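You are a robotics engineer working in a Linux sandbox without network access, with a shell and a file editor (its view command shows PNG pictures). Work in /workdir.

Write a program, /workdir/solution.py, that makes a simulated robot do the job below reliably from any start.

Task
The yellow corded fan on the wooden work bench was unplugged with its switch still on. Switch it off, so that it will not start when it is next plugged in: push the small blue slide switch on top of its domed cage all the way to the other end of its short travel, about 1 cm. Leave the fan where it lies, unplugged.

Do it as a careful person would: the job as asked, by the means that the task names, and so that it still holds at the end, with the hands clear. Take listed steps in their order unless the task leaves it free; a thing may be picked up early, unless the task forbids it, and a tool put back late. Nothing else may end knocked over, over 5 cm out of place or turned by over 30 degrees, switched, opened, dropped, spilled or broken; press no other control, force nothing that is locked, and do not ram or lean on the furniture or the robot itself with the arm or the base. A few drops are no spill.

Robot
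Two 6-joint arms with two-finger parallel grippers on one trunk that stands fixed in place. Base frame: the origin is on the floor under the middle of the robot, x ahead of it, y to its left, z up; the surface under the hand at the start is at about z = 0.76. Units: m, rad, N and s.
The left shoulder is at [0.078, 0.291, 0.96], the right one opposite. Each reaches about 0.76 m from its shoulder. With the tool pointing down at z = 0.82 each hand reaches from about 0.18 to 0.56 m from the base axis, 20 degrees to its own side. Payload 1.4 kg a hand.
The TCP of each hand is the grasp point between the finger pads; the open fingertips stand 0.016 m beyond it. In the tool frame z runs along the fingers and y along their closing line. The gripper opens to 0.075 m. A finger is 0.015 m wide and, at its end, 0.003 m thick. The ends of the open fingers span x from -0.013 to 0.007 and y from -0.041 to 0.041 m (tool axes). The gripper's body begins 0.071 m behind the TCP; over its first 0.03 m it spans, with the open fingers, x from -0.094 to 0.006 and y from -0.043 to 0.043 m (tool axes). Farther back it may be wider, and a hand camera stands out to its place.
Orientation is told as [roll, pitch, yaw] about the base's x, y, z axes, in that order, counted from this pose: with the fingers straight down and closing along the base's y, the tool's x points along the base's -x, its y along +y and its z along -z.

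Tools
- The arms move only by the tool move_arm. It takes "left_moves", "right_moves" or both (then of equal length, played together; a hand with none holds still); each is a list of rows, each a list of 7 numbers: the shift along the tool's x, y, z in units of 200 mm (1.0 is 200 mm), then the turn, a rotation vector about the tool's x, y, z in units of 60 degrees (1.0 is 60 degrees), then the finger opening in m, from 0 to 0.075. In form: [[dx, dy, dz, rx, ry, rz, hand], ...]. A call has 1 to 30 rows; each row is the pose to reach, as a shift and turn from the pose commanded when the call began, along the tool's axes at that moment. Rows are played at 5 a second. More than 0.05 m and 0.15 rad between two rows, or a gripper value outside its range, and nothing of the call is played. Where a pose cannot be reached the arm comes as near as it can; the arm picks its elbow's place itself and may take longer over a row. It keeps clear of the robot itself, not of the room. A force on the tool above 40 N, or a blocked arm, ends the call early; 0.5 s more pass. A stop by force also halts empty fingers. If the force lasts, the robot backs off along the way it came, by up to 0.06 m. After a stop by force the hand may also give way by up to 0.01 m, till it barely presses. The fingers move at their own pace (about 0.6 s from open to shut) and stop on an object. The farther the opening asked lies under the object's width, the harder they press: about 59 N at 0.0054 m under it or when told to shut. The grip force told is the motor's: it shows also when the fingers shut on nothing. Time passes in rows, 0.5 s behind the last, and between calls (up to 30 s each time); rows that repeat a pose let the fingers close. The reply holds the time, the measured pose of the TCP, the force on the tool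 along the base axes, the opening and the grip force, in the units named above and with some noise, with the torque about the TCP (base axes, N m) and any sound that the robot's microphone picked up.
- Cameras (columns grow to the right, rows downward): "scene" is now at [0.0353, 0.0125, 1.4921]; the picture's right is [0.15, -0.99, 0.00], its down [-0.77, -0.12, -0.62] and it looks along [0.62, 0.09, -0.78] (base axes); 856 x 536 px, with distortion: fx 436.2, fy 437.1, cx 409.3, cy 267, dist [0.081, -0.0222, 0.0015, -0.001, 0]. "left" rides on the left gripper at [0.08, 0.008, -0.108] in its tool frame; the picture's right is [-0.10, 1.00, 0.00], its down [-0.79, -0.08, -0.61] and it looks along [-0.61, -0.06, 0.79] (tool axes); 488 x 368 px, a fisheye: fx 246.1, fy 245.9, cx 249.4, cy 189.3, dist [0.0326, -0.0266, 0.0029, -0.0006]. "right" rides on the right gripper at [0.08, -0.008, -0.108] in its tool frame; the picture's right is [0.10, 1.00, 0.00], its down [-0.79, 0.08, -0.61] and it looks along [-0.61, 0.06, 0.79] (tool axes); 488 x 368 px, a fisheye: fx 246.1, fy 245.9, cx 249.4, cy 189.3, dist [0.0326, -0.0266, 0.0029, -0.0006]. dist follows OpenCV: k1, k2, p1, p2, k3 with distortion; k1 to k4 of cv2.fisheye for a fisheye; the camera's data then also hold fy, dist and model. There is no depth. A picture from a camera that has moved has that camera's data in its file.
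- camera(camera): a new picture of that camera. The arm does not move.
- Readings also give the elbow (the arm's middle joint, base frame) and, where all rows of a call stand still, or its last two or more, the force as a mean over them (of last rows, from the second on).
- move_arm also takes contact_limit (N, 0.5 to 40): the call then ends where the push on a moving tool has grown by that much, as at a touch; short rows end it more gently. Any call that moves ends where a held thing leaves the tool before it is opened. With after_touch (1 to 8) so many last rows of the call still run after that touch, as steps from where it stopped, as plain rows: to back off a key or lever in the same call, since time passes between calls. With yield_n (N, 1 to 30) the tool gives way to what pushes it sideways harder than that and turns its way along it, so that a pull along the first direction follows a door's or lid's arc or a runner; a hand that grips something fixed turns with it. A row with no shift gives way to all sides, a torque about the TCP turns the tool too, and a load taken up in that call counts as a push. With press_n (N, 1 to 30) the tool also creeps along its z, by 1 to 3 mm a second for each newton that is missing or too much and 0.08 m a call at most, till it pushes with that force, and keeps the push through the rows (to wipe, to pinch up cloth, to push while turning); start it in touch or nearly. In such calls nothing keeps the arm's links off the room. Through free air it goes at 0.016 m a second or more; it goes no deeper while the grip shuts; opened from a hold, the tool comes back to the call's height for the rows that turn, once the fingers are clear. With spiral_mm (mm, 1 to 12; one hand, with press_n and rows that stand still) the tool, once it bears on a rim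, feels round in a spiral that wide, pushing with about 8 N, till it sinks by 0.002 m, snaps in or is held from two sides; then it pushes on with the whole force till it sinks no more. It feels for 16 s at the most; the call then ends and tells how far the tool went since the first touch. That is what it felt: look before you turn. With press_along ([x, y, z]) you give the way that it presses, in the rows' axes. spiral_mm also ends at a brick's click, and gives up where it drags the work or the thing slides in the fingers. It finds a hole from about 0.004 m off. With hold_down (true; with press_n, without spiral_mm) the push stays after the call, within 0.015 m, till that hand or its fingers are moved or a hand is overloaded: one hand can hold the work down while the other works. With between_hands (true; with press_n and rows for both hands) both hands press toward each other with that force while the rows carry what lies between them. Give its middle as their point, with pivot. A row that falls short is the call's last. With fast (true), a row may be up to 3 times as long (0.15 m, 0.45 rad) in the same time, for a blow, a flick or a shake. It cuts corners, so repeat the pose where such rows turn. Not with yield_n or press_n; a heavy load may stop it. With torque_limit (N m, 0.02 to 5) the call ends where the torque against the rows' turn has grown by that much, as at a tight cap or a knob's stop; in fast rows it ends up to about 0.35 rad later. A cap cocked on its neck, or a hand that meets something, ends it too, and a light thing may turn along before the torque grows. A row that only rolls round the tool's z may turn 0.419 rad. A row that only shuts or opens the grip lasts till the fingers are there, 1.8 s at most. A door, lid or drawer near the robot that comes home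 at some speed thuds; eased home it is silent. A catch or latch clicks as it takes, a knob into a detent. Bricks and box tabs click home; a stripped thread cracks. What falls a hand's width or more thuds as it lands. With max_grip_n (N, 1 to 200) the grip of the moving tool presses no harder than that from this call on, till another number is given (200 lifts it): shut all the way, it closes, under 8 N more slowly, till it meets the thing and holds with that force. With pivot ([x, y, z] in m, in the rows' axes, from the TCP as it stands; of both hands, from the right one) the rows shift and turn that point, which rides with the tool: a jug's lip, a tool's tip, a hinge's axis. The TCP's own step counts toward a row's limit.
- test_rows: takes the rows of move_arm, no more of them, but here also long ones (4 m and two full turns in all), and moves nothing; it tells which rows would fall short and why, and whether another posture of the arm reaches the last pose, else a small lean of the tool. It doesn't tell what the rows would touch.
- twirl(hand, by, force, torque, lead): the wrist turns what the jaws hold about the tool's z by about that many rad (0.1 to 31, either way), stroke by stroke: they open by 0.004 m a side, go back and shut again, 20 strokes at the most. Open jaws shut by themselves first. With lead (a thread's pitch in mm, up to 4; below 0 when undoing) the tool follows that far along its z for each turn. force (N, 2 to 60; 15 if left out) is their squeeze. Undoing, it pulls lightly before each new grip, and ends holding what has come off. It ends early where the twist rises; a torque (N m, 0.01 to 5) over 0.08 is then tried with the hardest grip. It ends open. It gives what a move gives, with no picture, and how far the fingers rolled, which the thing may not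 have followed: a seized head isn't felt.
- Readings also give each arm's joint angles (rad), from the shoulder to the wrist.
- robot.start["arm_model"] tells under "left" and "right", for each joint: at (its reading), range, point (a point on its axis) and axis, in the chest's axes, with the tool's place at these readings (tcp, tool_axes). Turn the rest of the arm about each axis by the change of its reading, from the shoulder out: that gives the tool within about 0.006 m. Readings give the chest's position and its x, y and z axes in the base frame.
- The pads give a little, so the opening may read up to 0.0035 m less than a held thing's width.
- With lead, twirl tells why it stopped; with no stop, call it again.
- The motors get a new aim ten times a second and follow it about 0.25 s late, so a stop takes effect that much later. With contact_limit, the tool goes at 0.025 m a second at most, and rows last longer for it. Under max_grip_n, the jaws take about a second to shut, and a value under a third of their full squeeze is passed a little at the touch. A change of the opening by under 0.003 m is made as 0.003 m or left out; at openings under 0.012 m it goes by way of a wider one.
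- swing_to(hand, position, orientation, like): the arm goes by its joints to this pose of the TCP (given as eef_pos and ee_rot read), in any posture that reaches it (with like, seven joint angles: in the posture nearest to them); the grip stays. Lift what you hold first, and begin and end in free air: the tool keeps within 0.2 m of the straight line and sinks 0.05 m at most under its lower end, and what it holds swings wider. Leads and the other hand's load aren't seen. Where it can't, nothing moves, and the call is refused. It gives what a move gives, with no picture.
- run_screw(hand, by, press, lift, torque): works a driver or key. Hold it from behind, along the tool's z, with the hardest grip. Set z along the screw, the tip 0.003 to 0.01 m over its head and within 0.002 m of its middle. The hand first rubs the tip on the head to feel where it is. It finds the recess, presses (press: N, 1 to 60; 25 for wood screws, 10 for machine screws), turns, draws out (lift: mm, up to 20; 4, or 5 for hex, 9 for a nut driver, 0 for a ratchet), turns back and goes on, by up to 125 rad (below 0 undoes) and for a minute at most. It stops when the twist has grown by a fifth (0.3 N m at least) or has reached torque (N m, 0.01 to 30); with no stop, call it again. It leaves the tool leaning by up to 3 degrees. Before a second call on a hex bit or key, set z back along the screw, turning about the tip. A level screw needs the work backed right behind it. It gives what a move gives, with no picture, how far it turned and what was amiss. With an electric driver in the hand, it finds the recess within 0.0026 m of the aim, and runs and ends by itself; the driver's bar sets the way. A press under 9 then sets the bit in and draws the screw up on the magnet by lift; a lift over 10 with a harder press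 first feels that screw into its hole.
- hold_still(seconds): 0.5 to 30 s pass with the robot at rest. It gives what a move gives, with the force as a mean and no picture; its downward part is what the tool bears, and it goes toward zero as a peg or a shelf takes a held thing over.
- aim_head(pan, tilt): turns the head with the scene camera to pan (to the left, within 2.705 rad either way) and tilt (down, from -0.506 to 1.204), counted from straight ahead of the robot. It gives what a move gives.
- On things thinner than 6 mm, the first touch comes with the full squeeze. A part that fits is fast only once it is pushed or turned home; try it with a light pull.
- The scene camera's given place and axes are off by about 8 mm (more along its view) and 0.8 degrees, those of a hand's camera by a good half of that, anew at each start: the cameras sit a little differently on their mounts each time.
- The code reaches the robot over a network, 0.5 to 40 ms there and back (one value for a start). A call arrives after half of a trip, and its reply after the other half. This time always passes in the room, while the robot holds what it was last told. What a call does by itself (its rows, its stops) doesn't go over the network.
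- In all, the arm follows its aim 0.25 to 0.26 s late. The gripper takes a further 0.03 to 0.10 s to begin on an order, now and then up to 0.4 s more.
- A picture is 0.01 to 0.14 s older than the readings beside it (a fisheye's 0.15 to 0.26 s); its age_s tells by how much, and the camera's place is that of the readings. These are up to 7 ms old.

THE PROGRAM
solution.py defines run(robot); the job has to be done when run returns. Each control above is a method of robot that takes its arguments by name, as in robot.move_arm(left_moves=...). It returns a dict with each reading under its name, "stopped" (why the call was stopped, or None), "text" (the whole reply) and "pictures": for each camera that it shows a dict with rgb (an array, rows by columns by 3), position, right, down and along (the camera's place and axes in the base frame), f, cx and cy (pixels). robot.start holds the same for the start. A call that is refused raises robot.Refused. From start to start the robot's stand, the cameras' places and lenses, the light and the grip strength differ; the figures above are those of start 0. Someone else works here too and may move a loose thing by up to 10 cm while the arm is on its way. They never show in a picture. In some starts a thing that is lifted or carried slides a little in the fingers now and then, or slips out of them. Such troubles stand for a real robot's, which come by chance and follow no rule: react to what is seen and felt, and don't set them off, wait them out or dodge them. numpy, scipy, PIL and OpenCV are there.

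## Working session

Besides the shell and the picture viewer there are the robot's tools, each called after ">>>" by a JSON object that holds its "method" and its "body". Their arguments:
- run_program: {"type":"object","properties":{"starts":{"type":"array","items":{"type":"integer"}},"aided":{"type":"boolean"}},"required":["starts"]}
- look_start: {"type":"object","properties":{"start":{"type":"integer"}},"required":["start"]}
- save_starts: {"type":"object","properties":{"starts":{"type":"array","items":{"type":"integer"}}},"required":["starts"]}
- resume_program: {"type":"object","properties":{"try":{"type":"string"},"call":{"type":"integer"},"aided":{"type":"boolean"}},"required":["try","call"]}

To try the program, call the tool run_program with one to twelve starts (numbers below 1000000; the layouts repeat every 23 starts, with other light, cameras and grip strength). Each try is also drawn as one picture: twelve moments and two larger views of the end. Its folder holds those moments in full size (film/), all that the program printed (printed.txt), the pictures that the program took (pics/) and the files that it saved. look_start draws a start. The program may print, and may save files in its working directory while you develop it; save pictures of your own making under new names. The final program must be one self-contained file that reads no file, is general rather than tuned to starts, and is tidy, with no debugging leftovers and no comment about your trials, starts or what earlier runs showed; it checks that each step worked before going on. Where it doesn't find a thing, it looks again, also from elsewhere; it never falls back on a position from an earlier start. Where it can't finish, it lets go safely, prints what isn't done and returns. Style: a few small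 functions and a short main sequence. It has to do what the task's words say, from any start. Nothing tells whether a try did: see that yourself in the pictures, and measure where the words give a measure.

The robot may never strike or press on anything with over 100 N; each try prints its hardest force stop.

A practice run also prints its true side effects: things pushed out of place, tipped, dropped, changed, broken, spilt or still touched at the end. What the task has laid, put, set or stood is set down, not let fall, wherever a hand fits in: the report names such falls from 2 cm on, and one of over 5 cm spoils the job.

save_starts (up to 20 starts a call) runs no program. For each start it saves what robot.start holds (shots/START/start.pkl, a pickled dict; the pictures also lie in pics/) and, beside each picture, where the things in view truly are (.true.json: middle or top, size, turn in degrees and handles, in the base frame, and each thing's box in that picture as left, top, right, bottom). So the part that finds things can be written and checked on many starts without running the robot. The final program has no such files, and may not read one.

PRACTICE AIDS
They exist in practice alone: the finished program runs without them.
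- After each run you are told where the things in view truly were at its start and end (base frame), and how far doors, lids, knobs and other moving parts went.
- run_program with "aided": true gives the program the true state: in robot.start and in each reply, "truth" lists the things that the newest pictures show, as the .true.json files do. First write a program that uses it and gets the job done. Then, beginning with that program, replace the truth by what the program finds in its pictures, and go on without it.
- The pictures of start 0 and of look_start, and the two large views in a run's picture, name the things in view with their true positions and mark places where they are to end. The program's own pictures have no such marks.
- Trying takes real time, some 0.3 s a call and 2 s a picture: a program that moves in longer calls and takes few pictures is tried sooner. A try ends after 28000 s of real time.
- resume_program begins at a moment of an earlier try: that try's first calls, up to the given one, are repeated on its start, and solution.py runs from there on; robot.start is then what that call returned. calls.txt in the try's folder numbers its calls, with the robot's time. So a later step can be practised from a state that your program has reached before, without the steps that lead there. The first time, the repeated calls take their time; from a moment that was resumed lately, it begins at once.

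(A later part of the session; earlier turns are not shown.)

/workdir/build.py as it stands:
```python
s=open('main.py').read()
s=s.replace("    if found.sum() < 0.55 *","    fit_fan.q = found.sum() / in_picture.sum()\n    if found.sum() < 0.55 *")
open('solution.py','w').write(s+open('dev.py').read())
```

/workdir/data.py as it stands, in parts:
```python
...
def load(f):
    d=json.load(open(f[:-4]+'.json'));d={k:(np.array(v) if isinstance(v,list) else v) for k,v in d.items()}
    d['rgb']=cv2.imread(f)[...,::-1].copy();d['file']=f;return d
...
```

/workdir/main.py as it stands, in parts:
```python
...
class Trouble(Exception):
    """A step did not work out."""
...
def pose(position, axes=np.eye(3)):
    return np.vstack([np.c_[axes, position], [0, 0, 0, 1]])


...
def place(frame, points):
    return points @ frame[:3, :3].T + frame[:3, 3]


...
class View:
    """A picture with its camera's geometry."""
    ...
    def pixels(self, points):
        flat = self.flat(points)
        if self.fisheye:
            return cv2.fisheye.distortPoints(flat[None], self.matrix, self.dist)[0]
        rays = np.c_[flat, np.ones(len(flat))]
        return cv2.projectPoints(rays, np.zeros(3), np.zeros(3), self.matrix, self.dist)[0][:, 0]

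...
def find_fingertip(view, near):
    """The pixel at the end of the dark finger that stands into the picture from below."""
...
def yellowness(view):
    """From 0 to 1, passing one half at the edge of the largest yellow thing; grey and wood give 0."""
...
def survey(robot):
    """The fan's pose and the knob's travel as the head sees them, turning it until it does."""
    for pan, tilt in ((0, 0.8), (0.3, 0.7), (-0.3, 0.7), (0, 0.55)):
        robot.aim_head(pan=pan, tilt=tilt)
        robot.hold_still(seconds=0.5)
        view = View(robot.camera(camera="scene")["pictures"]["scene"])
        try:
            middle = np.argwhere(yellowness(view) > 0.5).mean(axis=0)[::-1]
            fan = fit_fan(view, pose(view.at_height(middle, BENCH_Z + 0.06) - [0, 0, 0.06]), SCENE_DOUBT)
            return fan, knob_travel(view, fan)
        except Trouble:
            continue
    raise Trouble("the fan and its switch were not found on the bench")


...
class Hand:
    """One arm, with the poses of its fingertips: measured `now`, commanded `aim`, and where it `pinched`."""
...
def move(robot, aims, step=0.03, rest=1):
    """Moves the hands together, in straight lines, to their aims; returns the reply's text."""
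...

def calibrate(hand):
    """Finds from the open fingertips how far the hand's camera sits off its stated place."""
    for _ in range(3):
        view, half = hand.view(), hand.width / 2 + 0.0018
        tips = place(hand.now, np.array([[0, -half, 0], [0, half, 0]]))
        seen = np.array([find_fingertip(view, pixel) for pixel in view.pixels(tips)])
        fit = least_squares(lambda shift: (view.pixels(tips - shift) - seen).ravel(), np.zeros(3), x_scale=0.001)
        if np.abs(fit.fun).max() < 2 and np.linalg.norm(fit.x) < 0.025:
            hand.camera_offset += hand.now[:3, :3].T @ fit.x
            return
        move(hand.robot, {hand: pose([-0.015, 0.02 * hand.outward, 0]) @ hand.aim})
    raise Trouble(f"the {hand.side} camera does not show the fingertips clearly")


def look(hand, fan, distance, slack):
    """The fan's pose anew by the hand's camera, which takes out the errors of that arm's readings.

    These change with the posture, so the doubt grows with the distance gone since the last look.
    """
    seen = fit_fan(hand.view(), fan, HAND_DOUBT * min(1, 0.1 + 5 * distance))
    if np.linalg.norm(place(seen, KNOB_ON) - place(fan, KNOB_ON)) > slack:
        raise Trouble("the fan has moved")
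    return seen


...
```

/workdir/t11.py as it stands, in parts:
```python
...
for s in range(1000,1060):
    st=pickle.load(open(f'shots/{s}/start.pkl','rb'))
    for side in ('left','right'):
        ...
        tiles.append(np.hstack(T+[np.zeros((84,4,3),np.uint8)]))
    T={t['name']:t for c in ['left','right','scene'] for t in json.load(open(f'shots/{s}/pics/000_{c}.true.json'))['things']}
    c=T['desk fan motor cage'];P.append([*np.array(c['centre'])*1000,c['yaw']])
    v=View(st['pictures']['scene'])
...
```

View /workdir/ov.png

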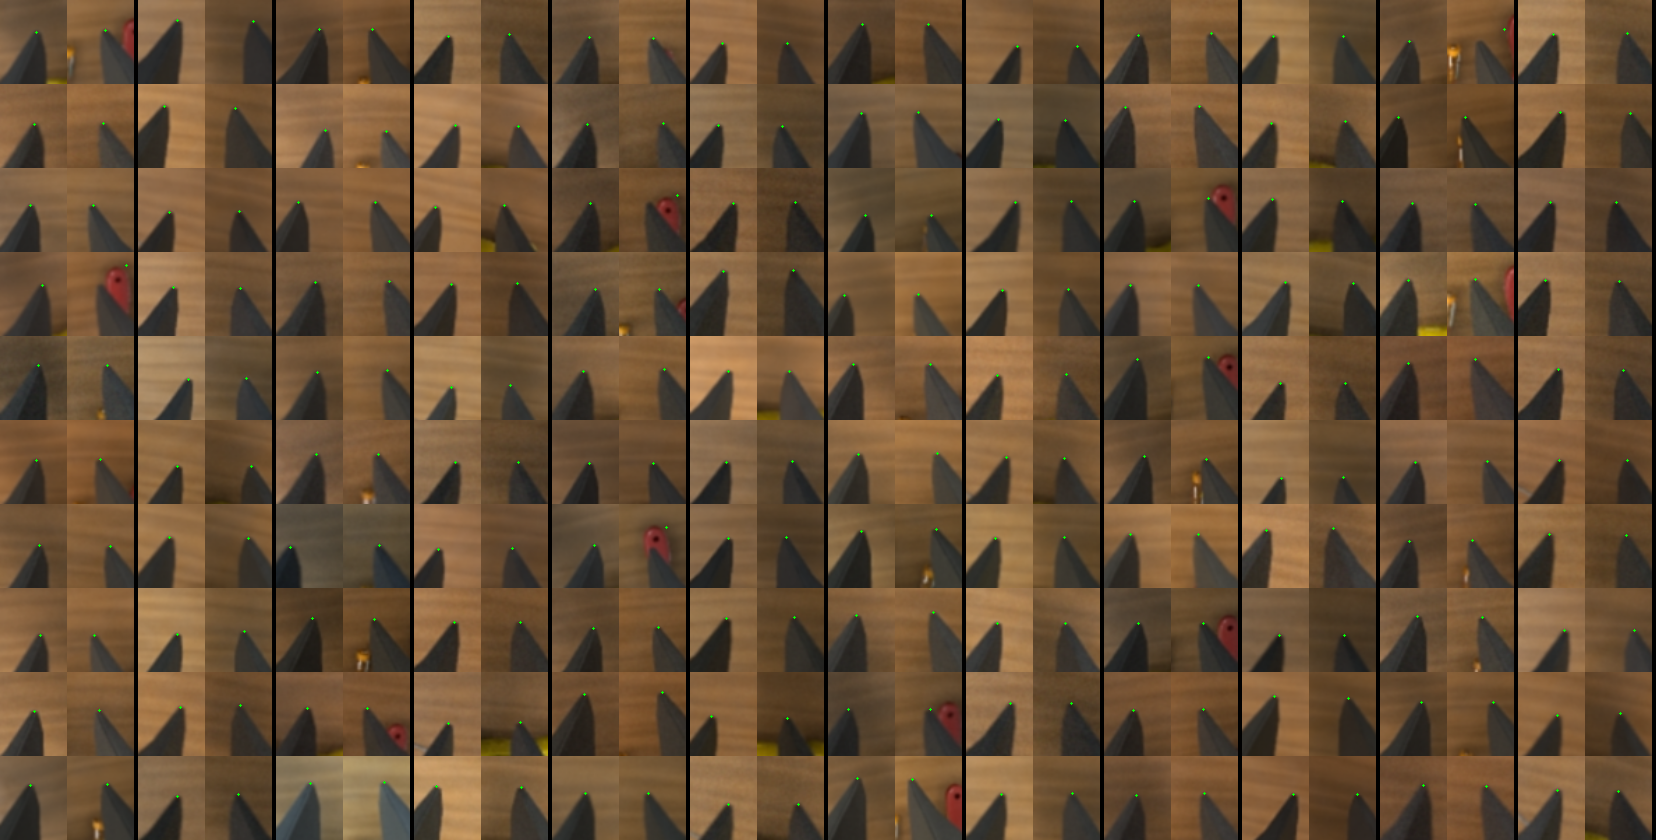

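```bash
cd /workdir && python3 - <<'EOF'
s=open('main.py').read()
a=s.index('def calibrate');b=s.index('def look(')
s=s[:a]+'''def calibrate(hand):
    """Finds how far the camera sits off its stated place, from the open fingertips seen alike twice."""
    before = np.inf
    for _ in range(6):
        view, half = hand.view(), hand.width / 2 + 0.0018
        tips = place(hand.now, np.array([[0, -half, 0], [0, half, 0]]))
        seen = np.array([find_fingertip(view, pixel) for pixel in view.pixels(tips)])
        fit = least_squares(lambda shift: (view.pixels(tips - shift) - seen).ravel(), np.zeros(3), x_scale=0.001)
        if np.abs(seen - before).max() < 2 and np.abs(fit.fun).max() < 2:
            hand.camera_offset = hand.now[:3, :3].T @ fit.x
            return
        before = seen
        move(hand.robot, {hand: pose([-0.012, 0.025 * hand.outward, 0]) @ hand.aim})
    raise Trouble(f"the {hand.side} camera does not show the fingertips clearly")


'''+s[b:]
open('main.py','w').write(s)
EOF
python3 - <<'EOF'
import pickle,json,cv2,numpy as np
from main import *
T=[]
def tile(s,cam):
    st=pickle.load(open(f'shots/{s}/start.pkl','rb'));v=View(st['pictures'][cam])
    c={t['name']:t for c in ['left','right','scene'] for t in json.load(open(f'shots/{s}/pics/000_{c}.true.json'))['things']}['desk fan motor cage']['centre']
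    u,w=v.pixels(np.array(c))[0].astype(int);u=np.clip(u,70,v.rgb.shape[1]-70);w=np.clip(w,60,v.rgb.shape[0]-60)
    y=np.dstack([yellowness(v)*255]*3)
    t=np.vstack([v.rgb[w-60:w+60,u-70:u+70],y[w-60:w+60,u-70:u+70]]).astype(np.uint8).copy();cv2.putText(t,str(s),(2,132),0,.4,(255,0,0));return t
for s in [1004,1006,1007,1027,1029,1032,1036,1037,1039,1042,1047,1048,1053,1058]: T.append(tile(s,'scene'))
for s in [1037,1055,1024,1015]: T.append(tile(s,'left'))
for s in [1013,1026]: T.append(tile(s,'right'))
cv2.imwrite('ov.png',np.vstack([np.hstack(T[:10]),np.hstack(T[10:])])[...,::-1])
EOF
```

```text
(no output)
```

View /workdir/ov.png

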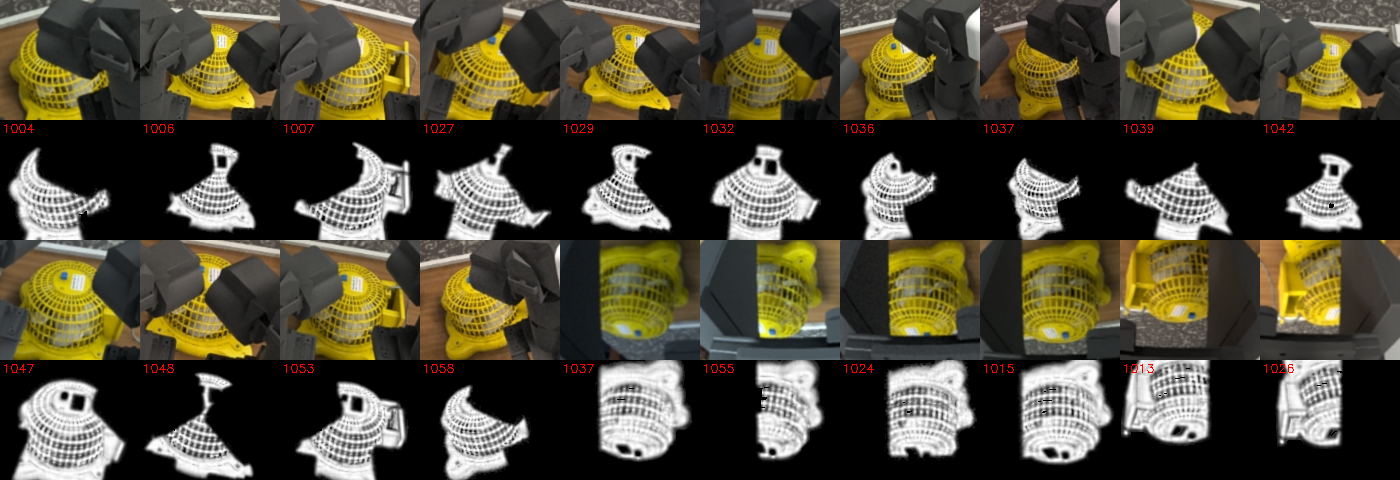

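```bash
cd /workdir && python3 build.py && python3 -c "import ast;ast.parse(open('solution.py').read())"
```

```text
(no output)
```

>>> {"method": "run_program", "body": {"starts": [1037,1055,1005,1014,1018]}}

```text
start 1037: the program ran to its end; ended at 70 s after 69 calls; force stops 0; side effects: none; picture: runs/025_start1037/film.png
truly, at the start (base frame, m): desk fan switch middle [0.614, 0.006, 0.905], slid to 0.012 (shut 0.0, open 0.012); tester screwdriver middle [0.537, 0.18, 0.768], turned -7.0 degrees; desk fan motor cage middle [0.609, -0.018, 0.843], turned 3.0 degrees; desk fan impeller middle [0.609, -0.008, 0.797], turned to -0.0 degrees (shut 0.0, open 360.0); paint brush middle [0.533, 0.288, 0.768], turned 8.0 degrees; desk fan middle [0.609, -0.008, 0.776], turned 3.0 degrees
truly, at the end (base frame, m): desk fan switch middle [0.602, 0.007, 0.905], slid to 0.0 (shut 0.0, open 0.012); paint brush middle [0.533, 0.288, 0.768], turned 8.0 degrees; tester screwdriver middle [0.537, 0.18, 0.768], turned -7.0 degrees; desk fan cord middle [0.604, -0.287, 0.784]; dust cloth middle [0.518, 0.465, 0.761], its own corners [[0.403, 0.553, 0.761], [0.425, 0.359, 0.761], [0.622, 0.38, 0.761], [0.6, 0.575, 0.761]], 100% lying open; desk fan plug middle [0.613, -0.29, 0.767], turned 103.0 degrees; spray bottle trigger middle [0.734, 0.413, 0.985], turned to -0.0 degrees (shut 0.0, open 20.0); sponge middle [0.538, -0.573, 0.776]; desk fan motor cage middle [0.609, -0.016, 0.843], turned 2.0 degrees
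truly, parts that move: desk fan switch slides from 0 (shut) to 12 (open) mm: 12 at the start, -0 to 12 on the way, 0 at the end; desk fan impeller turns from 0 (shut) to 360 (open) degrees: -0 at the start, -0 to 0.1 on the way, 0.1 at the end; spray bottle trigger turns from 0 (shut) to 20 (open) degrees: -0 at the start, -0 to -0 on the way, -0 at the end
The fan's switch is off.

start 1055: the program ran to its end; ended at 70 s after 68 calls; force stops 0; side effects: none; picture: runs/025_start1055/film.png
truly, at the start (base frame, m): desk fan switch middle [0.619, -0.023, 0.905], slid to 0.012 (shut 0.0, open 0.012); desk fan motor cage middle [0.613, -0.046, 0.843], turned 0.0 degrees; tester screwdriver middle [0.551, 0.154, 0.768], turned -10.0 degrees; desk fan impeller middle [0.613, -0.037, 0.797], turned to -0.0 degrees (shut 0.0, open 360.0); desk fan cord middle [0.594, -0.315, 0.784]; desk fan middle [0.613, -0.037, 0.776], turned 0.0 degrees; paint brush middle [0.552, 0.263, 0.768], turned 5.0 degrees; desk fan plug middle [0.603, -0.318, 0.767], turned 100.0 degrees
truly, at the end (base frame, m): desk fan switch middle [0.607, -0.021, 0.905], slid to 0.0 (shut 0.0, open 0.012); paint brush middle [0.552, 0.263, 0.768], turned 5.0 degrees; tester screwdriver middle [0.551, 0.154, 0.768], turned -10.0 degrees; desk fan cord middle [0.594, -0.315, 0.784]; desk fan screw 4 middle [0.537, -0.111, 0.792], turned 0.0 degrees; dust cloth middle [0.546, 0.44, 0.761], its own corners [[0.436, 0.535, 0.761], [0.448, 0.339, 0.761], [0.646, 0.35, 0.761], [0.634, 0.546, 0.761]], 100% lying open; desk fan plug middle [0.603, -0.318, 0.767], turned 100.0 degrees; desk fan motor cage middle [0.613, -0.045, 0.843], turned 0.0 degrees; sponge middle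 [0.514, -0.597, 0.776]; spray bottle trigger middle [0.76, 0.378, 0.985], turned to -0.0 degrees (shut 0.0, open 20.0)
truly, parts that move: desk fan switch slides from 0 (shut) to 12 (open) mm: 12 at the start, -0 to 12 on the way, 0 at the end; desk fan impeller turns from 0 (shut) to 360 (open) degrees: -0 at the start, -0 to -0 on the way, 0 at the end; spray bottle trigger turns from 0 (shut) to 20 (open) degrees: -0 at the start, -0 to -0 on the way, -0 at the end
The fan's switch is off.

start 1005: the program ran to its end; ended at 12 s after 18 calls; force stops 0; side effects: none; picture: runs/025_start1005/film.png
truly, at the start (base frame, m): desk fan switch middle [0.633, 0.066, 0.905], slid to 0.012 (shut 0.0, open 0.012); tester screwdriver middle [0.546, 0.235, 0.768], turned -4.0 degrees; desk fan motor cage middle [0.63, 0.043, 0.843], turned 6.0 degrees; paint brush middle [0.536, 0.343, 0.768], turned 11.0 degrees; desk fan impeller middle [0.629, 0.052, 0.797], turned to -0.0 degrees (shut 0.0, open 360.0); desk fan middle [0.629, 0.052, 0.776], turned 6.0 degrees; spares drawer middle [0.432, -0.267, 0.644], slid to 0.0 (shut 0.0, open 0.32)
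truly, at the end (base frame, m): desk fan switch middle [0.633, 0.066, 0.905], slid to 0.012 (shut 0.0, open 0.012); tester screwdriver middle [0.546, 0.235, 0.768], turned -4.0 degrees; paint brush middle [0.536, 0.343, 0.768], turned 11.0 degrees; desk fan motor cage middle [0.63, 0.043, 0.843], turned 6.0 degrees; dust cloth middle [0.51, 0.519, 0.761], its own corners [[0.391, 0.601, 0.761], [0.424, 0.408, 0.761], [0.62, 0.44, 0.761], [0.586, 0.633, 0.761]], 100% lying open; spares drawer middle [0.432, -0.267, 0.644], slid to 0.0 (shut 0.0, open 0.32)
truly, parts that move: desk fan switch slides from 0 (shut) to 12 (open) mm: 12 at the start, 12 to 12 on the way, 12 at the end; desk fan impeller turns from 0 (shut) to 360 (open) degrees: -0 at the start, -0 to -0 on the way, -0 at the end; spares drawer slides from 0 (shut) to 320 (open) mm: 0 at the start, 0 to 0 on the way, 0 at the end
Not done, or not confirmed: the left camera does not show the fingertips clearly.

start 1014: the program ran to its end; ended at 71 s after 71 calls; force stops 0; side effects: none; picture: runs/025_start1014/film.png
truly, at the start (base frame, m): desk fan switch middle [0.614, 0.006, 0.905], slid to 0.012 (shut 0.0, open 0.012); tester screwdriver middle [0.537, 0.179, 0.768], turned -7.0 degrees; paint brush middle [0.533, 0.288, 0.768], turned 8.0 degrees; desk fan motor cage middle [0.609, -0.018, 0.843], turned 3.0 degrees; desk fan impeller middle [0.609, -0.009, 0.797], turned to -0.0 degrees (shut 0.0, open 360.0); desk fan middle [0.609, -0.009, 0.776], turned 3.0 degrees
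truly, at the end (base frame, m): desk fan switch middle [0.6, 0.008, 0.905], slid to 0.0 (shut 0.0, open 0.012); paint brush middle [0.533, 0.288, 0.768], turned 8.0 degrees; tester screwdriver middle [0.537, 0.179, 0.768], turned -7.0 degrees; dust cloth middle [0.518, 0.464, 0.761], its own corners [[0.403, 0.553, 0.761], [0.426, 0.358, 0.761], [0.622, 0.38, 0.761], [0.6, 0.574, 0.761]], 100% lying open; desk fan cord middle [0.604, -0.287, 0.784]; desk fan screw 4 middle [0.535, -0.086, 0.792], turned 4.0 degrees; desk fan plug middle [0.613, -0.29, 0.767], turned 103.0 degrees; spray bottle trigger middle [0.734, 0.413, 0.985], turned to -0.0 degrees (shut 0.0, open 20.0); sponge middle [0.538, -0.573, 0.776]; desk fan motor cage middle [0.607, -0.014, 0.843], turned 3.0 degrees
truly, parts that move: desk fan switch slides from 0 (shut) to 12 (open) mm: 12 at the start, 0 to 12 on the way, 0 at the end; desk fan impeller turns from 0 (shut) to 360 (open) degrees: -0 at the start, -0.1 to -0 on the way, -0.1 at the end; spray bottle trigger turns from 0 (shut) to 20 (open) degrees: -0 at the start, -0 to -0 on the way, -0 at the end
The fan's switch is off.

start 1018: the program ran to its end; ended at 71 s after 69 calls; force stops 0; side effects: none; picture: runs/025_start1018/film.png
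truly, at the start (base frame, m): desk fan switch middle [0.652, 0.102, 0.905], slid to 0.012 (shut 0.0, open 0.012); tester screwdriver middle [0.566, 0.272, 0.768], turned -4.0 degrees; paint brush middle [0.556, 0.38, 0.768], turned 11.0 degrees; desk fan motor cage middle [0.649, 0.079, 0.843], turned 6.0 degrees; desk fan impeller middle [0.648, 0.088, 0.797], turned to -0.0 degrees (shut 0.0, open 360.0); desk fan middle [0.648, 0.088, 0.776], turned 6.0 degrees
truly, at the end (base frame, m): desk fan switch middle [0.638, 0.103, 0.905], slid to 0.0 (shut 0.0, open 0.012); tester screwdriver middle [0.566, 0.272, 0.768], turned -4.0 degrees; paint brush middle [0.556, 0.38, 0.768], turned 11.0 degrees; spares drawer middle [0.45, -0.23, 0.644], slid to 0.0 (shut 0.0, open 0.32); sponge middle [0.608, -0.48, 0.776]; desk fan cord middle [0.658, -0.191, 0.784]; dust cloth middle [0.531, 0.555, 0.761], its own corners [[0.412, 0.638, 0.761], [0.445, 0.444, 0.761], [0.64, 0.476, 0.761], [0.608, 0.67, 0.761]], 100% lying open; desk fan motor cage middle [0.647, 0.081, 0.843], turned 7.0 degrees
truly, parts that move: desk fan switch slides from 0 (shut) to 12 (open) mm: 12 at the start, -0 to 12 on the way, 0 at the end; desk fan impeller turns from 0 (shut) to 360 (open) degrees: -0 at the start, -0.1 to -0 on the way, -0.1 at the end; tool drawer slides from 0 (shut) to 320 (open) mm: 0 at the start, 0 to 0 on the way, 0 at the end; spares drawer slides from 0 (shut) to 320 (open) mm: 0 at the start, 0 to 0 on the way, 0 at the end; spray bottle trigger turns from 0 (shut) to 20 (open) degrees: -0 at the start, -0 to -0 on the way, -0 at the end
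The fan's switch is off.
```

```bash
cd /workdir && cat main.py
```

```text
"""Switches off the yellow fan: the right hand steadies it by its bracket, the left slides the knob."""
from contextlib import suppress

import cv2
import numpy as np
from scipy.ndimage import map_coordinates
from scipy.optimize import least_squares
from scipy.spatial.transform import Rotation

ATTEMPTS = 4
BENCH_Z = 0.76
OPEN, AJAR, SHUT = 0.075, 0.034, 0.0
TIP = np.array([0.0065, 0.0, 0.0155])  # lower corner of the fingertips, in the tool's axes

# The fan's axes: origin on the bench under the cage, x along the switch from off to on,
# y away from the bracket, z up.
KNOB_ON, KNOB_OFF = np.array([0.006, 0.014, 0.145]), np.array([-0.006, 0.014, 0.145])
KNOB_GRIP = np.array([0.009, 0.013, 0.1425])
BRACKET_GRIP = np.array([-0.053, -0.105, 0.103])

# How far a fitted pose may stray: shift, turn about the camera, turn of the fan on the bench.
SCENE_DOUBT = np.array([0.05, 0.05, 0.005, 0.01, 0.01, 0.01, 0.3])
HAND_DOUBT = np.array([0.02, 0.02, 0.015, 0.06, 0.06, 0.06, 0.05])


class Trouble(Exception):
    """A step did not work out."""


# ---------------------------------------------------------------- geometry

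def pose(position, axes=np.eye(3)):
    return np.vstack([np.c_[axes, position], [0, 0, 0, 1]])


def tool_pose(position, roll_pitch_yaw):
    return pose(position, Rotation.from_euler("xyz", roll_pitch_yaw).as_matrix() @ np.diag([-1, 1, -1]))


def turn(rotation_vector):
    return Rotation.from_rotvec(rotation_vector).as_matrix()


def place(frame, points):
    return points @ frame[:3, :3].T + frame[:3, 3]


def lathe(profile, x=0.0, y=0.0):
    angle = np.linspace(0, 2 * np.pi, 48, endpoint=False)
    return np.vstack([np.c_[x + r * np.cos(angle), y + r * np.sin(angle), 0 * angle + z] for r, z in profile])


def fan_parts():
    """The fan's shape as convex point sets: cage, round base, its four ears, bracket plate and ribs."""
    def foot(r):
        return [(r - 0.0043, 0.0027), (r, 0.0098), (r, 0.0232), (r - 0.003, 0.0314)]

    def slab(profile, sides):
        return np.array([[sign * x, y, z] for sign in (-1, 1) for x, z in profile for y in sides])

    cage = lathe([(0.0841, 0.036), (0.0796, 0.1126), (0.0749, 0.1226), (0.067, 0.1317), (0.0347, 0.14)])
    ears = [lathe(foot(0.0307), x, y) for x in (-0.0754, 0.0754) for y in (-0.0754, 0.0754)]
    plate = slab([(0.0352, 0.0372), (0.0542, 0.129)], (-0.1083, -0.102))
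    ribs = slab([(0.0368, 0.0438), (0.0438, 0.1203)], (-0.105, -0.064))
    return [cage, lathe(foot(0.1)), *ears, plate, ribs]


FAN_PARTS = fan_parts()


# ---------------------------------------------------------------- seeing

class View:
    """A picture with its camera's geometry."""

    def __init__(self, picture, shift=(0, 0, 0)):
        self.rgb = cv2.GaussianBlur(np.asarray(picture["rgb"], np.float32), (0, 0), 0.6)
        self.origin = np.add(picture["position"], shift)
        self.axes = Rotation.from_matrix(np.c_[picture["right"], picture["down"], picture["along"]]).as_matrix()
        self.matrix = np.array([[picture["f"], 0, picture["cx"]], [0, picture["fy"], picture["cy"]], [0, 0, 1]])
        self.dist = np.array(picture["dist"], float)
        self.fisheye = picture["model"] == "fisheye"

    def flat(self, points):
        local = (np.atleast_2d(points) - self.origin) @ self.axes
        return local[:, :2] / np.maximum(local[:, 2:], 1e-3)

    def pixels(self, points):
        flat = self.flat(points)
        if self.fisheye:
            return cv2.fisheye.distortPoints(flat[None], self.matrix, self.dist)[0]
        rays = np.c_[flat, np.ones(len(flat))]
        return cv2.projectPoints(rays, np.zeros(3), np.zeros(3), self.matrix, self.dist)[0][:, 0]

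    def at_height(self, pixel, z):
        undistort = cv2.fisheye.undistortPoints if self.fisheye else cv2.undistortPoints
        ray = self.axes @ np.append(undistort(np.array([[pixel]], float), self.matrix, self.dist), 1)
        return self.origin + ray * (z - self.origin[2]) / ray[2]


def largest_blob(mask):
    count, labels, stats, _ = cv2.connectedComponentsWithStats(mask.astype(np.uint8))
    if count < 2:
        raise Trouble("the picture does not show what was looked for")
    return labels == 1 + np.argmax(stats[1:, cv2.CC_STAT_AREA])


def find_fingertip(view, near):
    """The pixel at the end of the dark finger that stands into the picture from below."""
    u, v = np.round(near).astype(int) - 24
    patch = cv2.resize(view.rgb[v:v + 60, u:u + 48, 0], None, fx=4, fy=4, interpolation=cv2.INTER_CUBIC)
    rows, columns = np.nonzero(largest_blob(patch < (np.percentile(patch, 4) + np.median(patch[:120])) / 2))
    end = np.array([columns[rows < rows.min() + 6].mean(), rows.min()])
    return (end + 0.5) / 4 - 0.5 + [u, v]


def yellowness(view):
    """From 0 to 1, passing one half at the edge of the largest yellow thing; grey and wood give 0."""
    red, green, blue = np.moveaxis(view.rgb, 2, 0)
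    others, lit = (red + blue) / 2, green > 30
    score = green * np.median(others[lit] / green[lit]) - others
    yellow = (score > 0.14 * green + 3) & (red > 0.75 * green) & (blue < 0.7 * green)
    body = largest_blob(cv2.dilate(yellow.astype(np.uint8), np.ones((7, 7))))
    peak = np.maximum(cv2.dilate(score, np.ones((5, 5))), 0.35 * np.percentile(score[body], 80))
    return np.clip(score / np.maximum(peak, 1), 0, 1) * body


def outline(view, fan):
    """Points of the fan that form its outline in this view, with their pixels and outward normals."""
    flats = [1000 * view.flat(place(fan, part)).astype(np.float32) for part in FAN_PARTS]
    rims = [cv2.convexHull(flat, returnPoints=False).ravel() for flat in flats]
    hulls = [flat[rim] for flat, rim in zip(flats, rims)]
    samples = []
    for part, rim, own in zip(FAN_PARTS, rims, hulls):
        loop = part[np.append(rim, rim[0])]
        length = np.append(0, np.cumsum(np.linalg.norm(np.diff(loop, axis=0), axis=1)))
        along = np.arange(0.002, length[-1], 0.004)
        here, ahead = (np.transpose([np.interp(at, length, c) for c in loop.T]) for at in (along, along + 1e-4))
        samples += [pair for *pair, flat in zip(here, ahead, 1000 * view.flat(place(fan, here)))
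                    if all(cv2.pointPolygonTest(hull, tuple(flat), True) < -4 for hull in hulls if hull is not own)]
    points, ahead = np.array(samples).transpose(1, 0, 2)
    pixels = view.pixels(place(fan, points))
    tangents = view.pixels(place(fan, ahead)) - pixels
    return points, pixels, tangents[:, ::-1] * [1, -1] / (np.linalg.norm(tangents, axis=1, keepdims=True) + 1e-9)


def find_edges(yellow, pixels, normals, reach):
    """Where the yellow ends along each normal, and whether it does so within reach."""
    steps = np.arange(-reach, reach + 0.1, 0.5)
    probes = pixels[:, None] + steps[:, None] * normals[:, None]
    values = map_coordinates(yellow, [probes[..., 1], probes[..., 0]], order=1, cval=np.nan)
    last = len(steps) - 1 - np.argmax(values[:, ::-1] > 0.5, axis=1)
    inner, outer, beyond = (values[np.arange(len(last)), np.minimum(last + k, len(steps) - 1)] for k in (0, 1, 3))
    found = (inner > 0.5) & (outer <= 0.5) & (beyond <= 0.5)
    offsets = steps[last] + 0.5 * (inner - 0.5) / (inner - outer + 1e-9)
    return pixels + offsets[:, None] * normals, found


def fit_fan(view, guess, doubt):
    """The pose of the fan, near the guess, whose outline best follows the yellow in the picture."""
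    def changed(change):
        swing = pose(view.origin + change[:3], turn(change[3:6])) @ pose(-view.origin)
        return swing @ guess @ pose(np.zeros(3), turn([0, 0, change[6]]))

    def misfit(change):
        gaps = np.sum((view.pixels(place(changed(change), points[found])) - edges[found]) * normals[found], axis=1)
        return np.append(np.sign(gaps) * np.sqrt(np.log1p((5 * gaps / reach) ** 2)) / 2, change / doubt)

    yellow, change = yellowness(view), np.zeros(7)
    for reach in (60, 50, 40, 30, 20, 12, 8, 5, 4, 3):
        points, pixels, normals = outline(view, changed(change))
        edges, found = find_edges(yellow, pixels, normals, reach)
        if found.sum() < 40:
            raise Trouble("the fan is not where it was expected")
        change = least_squares(misfit, change, x_scale=doubt, max_nfev=15).x
    in_picture = np.all((pixels > 5) & (pixels < np.array(yellow.shape[::-1]) - 5), axis=1)
    if found.sum() < 0.55 * in_picture.sum():
        raise Trouble("the yellow thing in view does not match the fan")
    return changed(change)


def knob_travel(view, fan):
    """Where the blue knob stands: 0 at the off end of its travel, 1 at the on end."""
    off, on = view.pixels(place(fan, np.array([KNOB_OFF, KNOB_ON])))
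    red, _, blue = np.moveaxis(view.rgb, 2, 0)
    rows, columns = np.indices(red.shape)
    near = np.hypot(columns - (off + on)[0] / 2, rows - (off + on)[1] / 2) < 3 * np.linalg.norm(on - off)
    blueness = near * (blue - red) / (blue + red + 20)
    knob = largest_blob(blueness > max(0.05, 0.4 * blueness.max()))
    middle = np.array([columns[knob].mean(), rows[knob].mean()])
    return (middle - off) @ (on - off) / np.sum((on - off) ** 2)


def survey(robot):
    """The fan's pose and the knob's travel as the head sees them, turning it until it does."""
    for pan, tilt in ((0, 0.8), (0.3, 0.7), (-0.3, 0.7), (0, 0.55)):
        robot.aim_head(pan=pan, tilt=tilt)
        robot.hold_still(seconds=0.5)
        view = View(robot.camera(camera="scene")["pictures"]["scene"])
        try:
            middle = np.argwhere(yellowness(view) > 0.5).mean(axis=0)[::-1]
            fan = fit_fan(view, pose(view.at_height(middle, BENCH_Z + 0.06) - [0, 0, 0.06]), SCENE_DOUBT)
            return fan, knob_travel(view, fan)
        except Trouble:
            continue
    raise Trouble("the fan and its switch were not found on the bench")


# ---------------------------------------------------------------- moving

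class Hand:
    """One arm, with the poses of its fingertips: measured `now`, commanded `aim`, and where it `pinched`."""

    def __init__(self, robot, side):
        self.robot, self.side, self.outward = robot, side, 1 if side == "left" else -1
        self.note(robot.start)
        self.aim, self.pinched, self.opening = self.now, None, OPEN
        self.camera_offset = np.zeros(3)

    def note(self, reply):
        self.now = tool_pose(reply[f"{self.side}_eef_pos"], reply[f"{self.side}_ee_rot"]) @ pose(TIP)
        self.width = reply[f"{self.side}_finger_gap"]

    def view(self):
        self.note(self.robot.hold_still(seconds=0.5))
        picture = self.robot.camera(camera=self.side)["pictures"][self.side]
        return View(picture, self.now[:3, :3] @ self.camera_offset)

    def way_to(self, aim):
        """Shift and rotation vector of the TCP, in its own axes, from the present aim to this one."""
        way = pose(TIP) @ np.linalg.inv(self.aim) @ aim @ pose(-TIP)
        return np.append(way[:3, 3], Rotation.from_matrix(way[:3, :3]).as_rotvec())

    def row(self, way):
        return [*(way[:3] / 0.2).tolist(), *(way[3:] / np.radians(60)).tolist(), self.opening]

    def aim_for(self, goal):
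        """The aim that adds what the soft joints still lack of the goal."""
        axes = goal[:3, :3] @ self.now[:3, :3].T @ self.aim[:3, :3]
        return pose(self.aim[:3, 3] + goal[:3, 3] - self.now[:3, 3], axes)


def move(robot, aims, step=0.03, rest=1):
    """Moves the hands together, in straight lines, to their aims; returns the reply's text."""
    ways = {hand: hand.way_to(aim) for hand, aim in aims.items()}
    count = 1 + int(max(max(np.linalg.norm(way[:3]) / step, np.linalg.norm(way[3:]) / 0.12) for way in ways.values()))
    shares = [min(k / count, 1) for k in range(1, count + rest + 1)]
    reply = robot.move_arm(**{f"{hand.side}_moves": [hand.row(way * s) for s in shares] for hand, way in ways.items()})
    for hand, aim in aims.items():
        hand.note(reply)
        fell_short = reply["stopped"] or f"{hand.side} hand out of reach" in reply["text"]
        hand.aim = hand.now if fell_short else aim
    if reply["stopped"]:
        raise Trouble(f"a move was stopped: {reply['stopped']}")
    return reply["text"]


def set_fingers(hand, opening):
    hand.opening = opening
    move(hand.robot, {hand: hand.aim}, rest=5)


def calibrate(hand):
    """Finds how far the camera sits off its stated place, from the open fingertips seen alike twice."""
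    before = np.inf
    for _ in range(6):
        view, half = hand.view(), hand.width / 2 + 0.0018
        tips = place(hand.now, np.array([[0, -half, 0], [0, half, 0]]))
        seen = np.array([find_fingertip(view, pixel) for pixel in view.pixels(tips)])
        fit = least_squares(lambda shift: (view.pixels(tips - shift) - seen).ravel(), np.zeros(3), x_scale=0.001)
        if np.abs(seen - before).max() < 2 and np.abs(fit.fun).max() < 2:
            hand.camera_offset = hand.now[:3, :3].T @ fit.x
            return
        before = seen
        move(hand.robot, {hand: pose([-0.012, 0.025 * hand.outward, 0]) @ hand.aim})
    raise Trouble(f"the {hand.side} camera does not show the fingertips clearly")


def look(hand, fan, distance, slack):
    """The fan's pose anew by the hand's camera, which takes out the errors of that arm's readings.

    These change with the posture, so the doubt grows with the distance gone since the last look.
    """
    seen = fit_fan(hand.view(), fan, HAND_DOUBT * min(1, 0.1 + 5 * distance))
    if np.linalg.norm(place(seen, KNOB_ON) - place(fan, KNOB_ON)) > slack:
        raise Trouble("the fan has moved")
    return seen


def steer(hand, fan, goal, tolerance, slack=0.025):
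    """Brings the fingertips to a goal given in the fan's axes; returns the fan's pose as last seen."""
    for _ in range(8):
        distance = np.linalg.norm((fan @ goal - hand.now)[:3, 3])
        move(hand.robot, {hand: hand.aim_for(fan @ goal)}, step=np.clip(distance / 8, 0.004, 0.04))
        fan = look(hand, fan, distance, slack)
        miss = np.abs((np.linalg.inv(fan) @ hand.now - goal)[:3, 3])
        if np.all(miss < tolerance):
            return fan
    if np.any(miss > 2 * np.array(tolerance)):
        raise Trouble(f"the {hand.side} hand did not get to its place")
    return fan


def pinch(hand, thinnest, thickest, thing):
    set_fingers(hand, SHUT)
    if not thinnest < hand.width < thickest:
        raise Trouble(f"the {hand.side} hand missed the {thing}")
    hand.pinched = hand.now


def relax(robot, *hands):
    """Takes the strain off the arms."""
    move(robot, {hand: hand.now for hand in hands}, step=0.006)


def withdraw(hand):
    """Opens the hand and draws it back, up and outward."""
    hand.pinched = None
    set_fingers(hand, AJAR)
    move(hand.robot, {hand: pose([0, 0.015 * hand.outward, 0.03]) @ hand.aim @ pose([0, 0, -0.07])}, step=0.015)


# ---------------------------------------------------------------- the job

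def park(robot, left, right):
    """Both hands aside, out of the head's view of the fan."""
    move(robot, {hand: tool_pose([0.33, 0.3 * hand.outward, 1.03], [0, -0.5, -0.2 * hand.outward])
                 for hand in (left, right)}, step=0.04)


def hold_bracket(hand, fan):
    """Pinches the near top corner of the bracket, since the fan slides more easily than its switch."""
    def at(offset, pitch=-0.88):
        return tool_pose(BRACKET_GRIP + offset, [0, pitch, 0])

    hand.opening = AJAR
    fan = steer(hand, fan, at([-0.1, 0, 0.07], pitch=-0.75), tolerance=0.08, slack=0.07)
    fan = steer(hand, fan, at([-0.035, 0, 0.015]), tolerance=[0.01, 0.005, 0.012])
    fan = steer(hand, fan, at([-0.01, 0, 0.003]), tolerance=[0.005, 0.003, 0.006])
    steer(hand, fan, at([0, 0, 0]), tolerance=[0.002, 0.003, 0.005])
    pinch(hand, 0.004, 0.012, "bracket")


def reachable_lean(hand, fan):
    """The hand's orientation at the knob: as square to it as its reach and the other wrist allow."""
    for lean in ([0, -1.1, -0.2], [0, -1.2, -0.35], [0, -1.25, -0.5]):
        rows = [hand.row(hand.way_to(fan @ tool_pose(KNOB_GRIP + margin, lean)))
                for margin in ([0.02, -0.01, 0], [-0.03, -0.02, 0])]
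        if "every row is in reach" in hand.robot.test_rows(**{f"{hand.side}_moves": rows})["text"]:
            break
    return lean


def pinch_knob(hand, fan):
    """Pinches the knob by its sides, just above the cap; returns the fan's pose as this hand sees it."""
    hand.opening = AJAR
    fan = steer(hand, fan, tool_pose(KNOB_GRIP + [-0.09, 0.04, 0.07], [0, -0.9, -0.2]), tolerance=0.08, slack=0.07)
    lean = reachable_lean(hand, fan)
    for offset, tolerance in (([-0.015, 0.005, 0.035], [0.012, 0.01, 0.018]), ([0, 0, 0.012], [0.003, 0.003, 0.008]),
                              ([0, 0, 0], [0.002, 0.003, 0.0015])):
        fan = steer(hand, fan, tool_pose(KNOB_GRIP + offset, lean), tolerance)
    pinch(hand, 0.007, 0.019, "knob")
    return fan


def slide_knob(robot, left, right, fan):
    """Pulls ever harder until the switch has snapped home, while both wrists keep their attitude."""
    to_off, snapped = -fan[:3, 0], False
    for _ in range(40):
        travel = (left.now - left.pinched)[:3, 3] @ to_off
        goal = pose((travel + 0.003) * to_off) @ left.pinched
        text = move(robot, {left: left.aim_for(goal), right: right.aim_for(right.pinched)}, step=0.003, rest=0)
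        if left.width < 0.005 or right.width < 0.003:
            raise Trouble("a grip has slipped")
        if snapped:
            return
        snapped = "click" in text or travel > 0.028
    raise Trouble("the switch did not give way")


def put_back(hand):
    """Draws the fan back by its bracket, should the strained arm have dragged it from its place."""
    for _ in range(8):
        if hand.pinched is None or np.linalg.norm((hand.now - hand.pinched)[:3, 3]) < 0.007:
            break
        move(hand.robot, {hand: hand.aim_for(hand.pinched)}, step=0.004)
    relax(hand.robot, hand)


def let_go(robot, left, right):
    """Frees both hands from the fan, going on even if one of the steps is stopped."""
    with suppress(Trouble):
        relax(robot, left, right)
    with suppress(Trouble):
        withdraw(left)
        put_back(right)
    withdraw(right)


def run(robot):
    left, right = Hand(robot, "left"), Hand(robot, "right")
    try:
        calibrate(left)
        calibrate(right)
        park(robot, left, right)
        fan, travel = survey(robot)
        for _ in range(ATTEMPTS):
            try:
                hold_bracket(right, fan)
                slide_knob(robot, left, right, pinch_knob(left, fan))
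            except (Trouble, robot.Refused) as trouble:
                print(f"Letting go to look again: {trouble}.")
            let_go(robot, left, right)
            park(robot, left, right)
            fan, travel = survey(robot)
            if travel < 0.3:
                print("The fan's switch is off.")
                return
        print("Not done: the fan's switch is still on.")
    except (Trouble, robot.Refused) as trouble:
        print(f"Not done, or not confirmed: {trouble}.")
```

```bash
cd /workdir && ls runs/025_start1005/pics; cat runs/025_start1005/log.txt | head -50; cat t11.py; cat dev.py; cat build.py
```

```text
000_left.json
000_left.png
000_right.json
000_right.png
000_scene.json
000_scene.png
002_left.json
002_left.png
005_left.json
005_left.png
008_left.json
008_left.png
012_left.json
012_left.png
015_left.json
015_left.png
019_left.json
019_left.png
 move 3 l now [ 277.7  184.2 1000.1] [ 0.4 -0.1  0.1] aim-now [-1.6  1.  -0.1] [-0.1 -0.2 -0. ] F [ 2.8 -2.1  1.9] gap 74.9 q3 1.60
 move 6 l now [265.5 209.3 999.4] [ 0.5 -0.1  0. ] aim-now [-1.4  0.8  0.6] [-0.2 -0.2  0.1] F [ 3.  -2.3  2.5] gap 74.9 q3 1.68
 move 9 l now [254.3 233.6 999.4] [ 0.5 -0.3  0.1] aim-now [-2.1  1.5  0.6] [-0.2  0.   0.1] F [ 2.1 -1.5  1. ] gap 74.9 q3 1.75
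 move 12 l now [243.5 258.7 999.9] [ 0.6 -0.5  0.1] aim-now [-3.4  1.4  0. ] [-0.3  0.2 -0. ] F [ 2.  -1.9  2.4] gap 74.9 q3 1.80
 move 15 l now [232.9 284.2 999.9] [ 0.7 -0.7  0.1] aim-now [-4.7  1.   0. ] [-0.4  0.4  0. ] F [ 2.2 -2.2  1.4] gap 74.9 q3 1.85
 move 18 l now [220.3 310.4 999.8] [ 0.7 -0.6  0.1] aim-now [-4.1 -0.2  0.1] [-0.4  0.3  0. ] F [ 2.3 -1.7  1.2] gap 74.9 q3 1.89
import pickle,os,json,numpy as np,cv2,types
from main import *
np.set_printoptions(precision=1,suppress=True,linewidth=200)
rows=[];tiles=[];P=[];sc=[]
for s in range(1000,1060):
    st=pickle.load(open(f'shots/{s}/start.pkl','rb'))
    for side in ('left','right'):
        h=Hand(types.SimpleNamespace(start=st),side);view=View(st['pictures'][side]);half=h.width/2+0.0018
        tips=place(h.now,np.array([[0,-half,0],[0,half,0]]));pred=view.pixels(tips)
        seen=np.array([find_fingertip(view,p) for p in pred])
        fit=least_squares(lambda sh:(view.pixels(tips-sh)-seen).ravel(),np.zeros(3),x_scale=0.001)
        o=h.now[:3,:3].T@fit.x*1000;rows.append([s,side=='left',np.abs(fit.fun).max(),*o,np.abs(seen-pred).max()])
        T=[]
        for p,q in zip(pred,seen):
            u,v=np.round(p).astype(int)-24;t=cv2.resize(view.rgb[v:v+60,u:u+48].astype(np.uint8),None,fx=1.4,fy=1.4)
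            cv2.circle(t,tuple(int(x) for x in (q-[u,v]+.5)*1.4),1,(0,255,0),-1);T.append(t)
        tiles.append(np.hstack(T+[np.zeros((84,4,3),np.uint8)]))
    T={t['name']:t for c in ['left','right','scene'] for t in json.load(open(f'shots/{s}/pics/000_{c}.true.json'))['things']}
    c=T['desk fan motor cage'];P.append([*np.array(c['centre'])*1000,c['yaw']])
    v=View(st['pictures']['scene'])
    try:
        mid=np.argwhere(yellowness(v)>0.5).mean(axis=0)[::-1]
        F=fit_fan(v,pose(v.at_height(mid,0.82)-[0,0,.06]),SCENE_DOUBT)
        sc.append([s,*(F[:2,3]-c['centre'][:2])*1000,np.degrees(np.arctan2(F[1,0],F[0,0]))-c['yaw'],knob_travel(v,F)])
    except Trouble as e: print('scene',s,e)
R=np.array(rows);print('resid max',np.sort(R[:,2])[-6:],'offset mean',R[:,3:6].mean(0),'sd',R[:,3:6].std(0),'max',np.abs(R[:,3:6]).max(0),'px max',np.sort(R[:,6])[-4:])
print(R[(R[:,2]>1.3)|(np.abs(R[:,3:6]).max(1)>13)])
P=np.array(P);print('fan range',P.min(0),P.max(0));sc=np.array(sc);print(len(sc),sc[:,1:].min(0),sc[:,1:].max(0))
cv2.imwrite('ov.png',np.vstack([np.hstack(tiles[i:i+12]) for i in range(0,120,12)])[...,::-1])


# ---- development logging
import json as _json
_LOG = open('log.txt', 'w')
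np.set_printoptions(precision=1, suppress=True, linewidth=200)
def _log(*a): print(*a, file=_LOG, flush=True)
def _e(M): return np.degrees(Rotation.from_matrix(M[:3, :3] @ np.diag([-1, 1, -1])).as_euler('xyz'))
def _truth(r):
    T = {t['name']: t for t in r.get('truth') or []}
    s, f = T.get('desk fan switch'), T.get('desk fan motor cage')
    return (s and s['now'], f and (f['centre'], f['yaw'], f['tilt'])) if T else ''
class _Spy:
    def __init__(s, r): s._r = r; s.start = r.start; s.Refused = r.Refused; s.n = 0
    def __getattr__(s, k):
        def f(**kw):
            r = getattr(s._r, k)(**kw); s.n += 1; s.last = r
            x = [l for l in r['text'].split('\n') if not l.startswith(('left_', 'right_', 'left joints', 'right joints', 't:', 'chest', 'head'))]
            if k == 'test_rows' or (x and k != 'camera') or r.get('stopped'): _log('   TEXT', s.n, k, x, r.get('stopped'))
            return r
        return f
_move, _look, _survey, _run, _lean = move, look, survey, run, reachable_lean
def move(robot, aims, **kw):
    t = _move(robot, aims, **kw); r = robot.last
    for h in aims:
        _log(' move', robot.n, h.side[0], 'now', h.now[:3, 3] * 1000, _e(h.now), 'aim-now', (h.aim - h.now)[:3, 3] * 1000, _e(h.aim) - _e(h.now), 'F', np.array(r[h.side + '_wrist_force']), 'gap %.1f' % (h.width * 1000), 'q3 %.2f' % r[h.side + '_joint angles'][3])
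    return t
def look(hand, fan, distance, slack):
    f = _look(hand, fan, distance, slack); rel = np.linalg.inv(f) @ hand.now
    _log('LOOK', hand.robot.n, hand.side[0], 'tip', rel[:3, 3] * 1000, _e(rel), 'q %.2f' % fit_fan.q, 'shift', (place(f, KNOB_ON) - place(fan, KNOB_ON)) * 1000, _truth(hand.robot.last))
    return f
def survey(robot):
    f, t = _survey(robot)
    _log('SURVEY', f[:3, 3] * 1000, 'yaw %.1f q %.2f travel %.2f' % (np.degrees(np.arctan2(f[1, 0], f[0, 0])), fit_fan.q, t), _truth(robot.last))
    return f, t
def reachable_lean(hand, fan):
    l = _lean(hand, fan); _log('LEAN', l); return l
def run(robot):
    _run(_Spy(robot))
s=open('main.py').read()
s=s.replace("    if found.sum() < 0.55 *","    fit_fan.q = found.sum() / in_picture.sum()\n    if found.sum() < 0.55 *")
open('solution.py','w').write(s+open('dev.py').read())
```

```bash
cd /workdir && cat > t12.py <<'E'
import pickle,os,json,glob,numpy as np,cv2,types
from main import *
np.set_printoptions(precision=1,suppress=True,linewidth=200)
st=pickle.load(open('shots/1005/start.pkl','rb'))
h=Hand(types.SimpleNamespace(start=st),'left');v0=View(st['pictures']['left']);half=h.width/2+0.0018
tips=place(h.now,np.array([[0,-half,0],[0,half,0]]));pred=v0.pixels(tips)
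ims=[]
for f in sorted(glob.glob('runs/025_start1005/pics/*_left.png')):
    p=dict(st['pictures']['left']);p['rgb']=cv2.imread(f)[...,::-1];v=View(p)
    seen=np.array([find_fingertip(v,q) for q in pred]);print(f,(seen-pred).ravel())
    T=[]
    for p,q in zip(pred,seen):
        u,w=np.round(p).astype(int)-24;t=cv2.resize(v.rgb[w:w+60,u:u+48].astype(np.uint8),None,fx=4,fy=4)
        cv2.circle(t,tuple(int(x) for x in (q-[u,w]+.5)*4),2,(0,255,0),-1);T.append(t)
    ims.append(np.vstack(T))
cv2.imwrite('ov.png',np.hstack(ims)[...,::-1])
E
python3 t12.py
```

```text
runs/025_start1005/pics/000_left.png [-3.5  5.7 16.1 -2.7]
runs/025_start1005/pics/002_left.png [-3.5  5.5 16.2 -2.9]
runs/025_start1005/pics/005_left.png [-3.5  5.5 -0.1  4.8]
runs/025_start1005/pics/008_left.png [-3.4  5.2  4.1  5.3]
runs/025_start1005/pics/012_left.png [-3.4  5.5 -0.9  5.1]
runs/025_start1005/pics/015_left.png [-3.5  5.5 10.4  5.3]
runs/025_start1005/pics/019_left.png [-3.4  5.5 -0.8  5.3]
```

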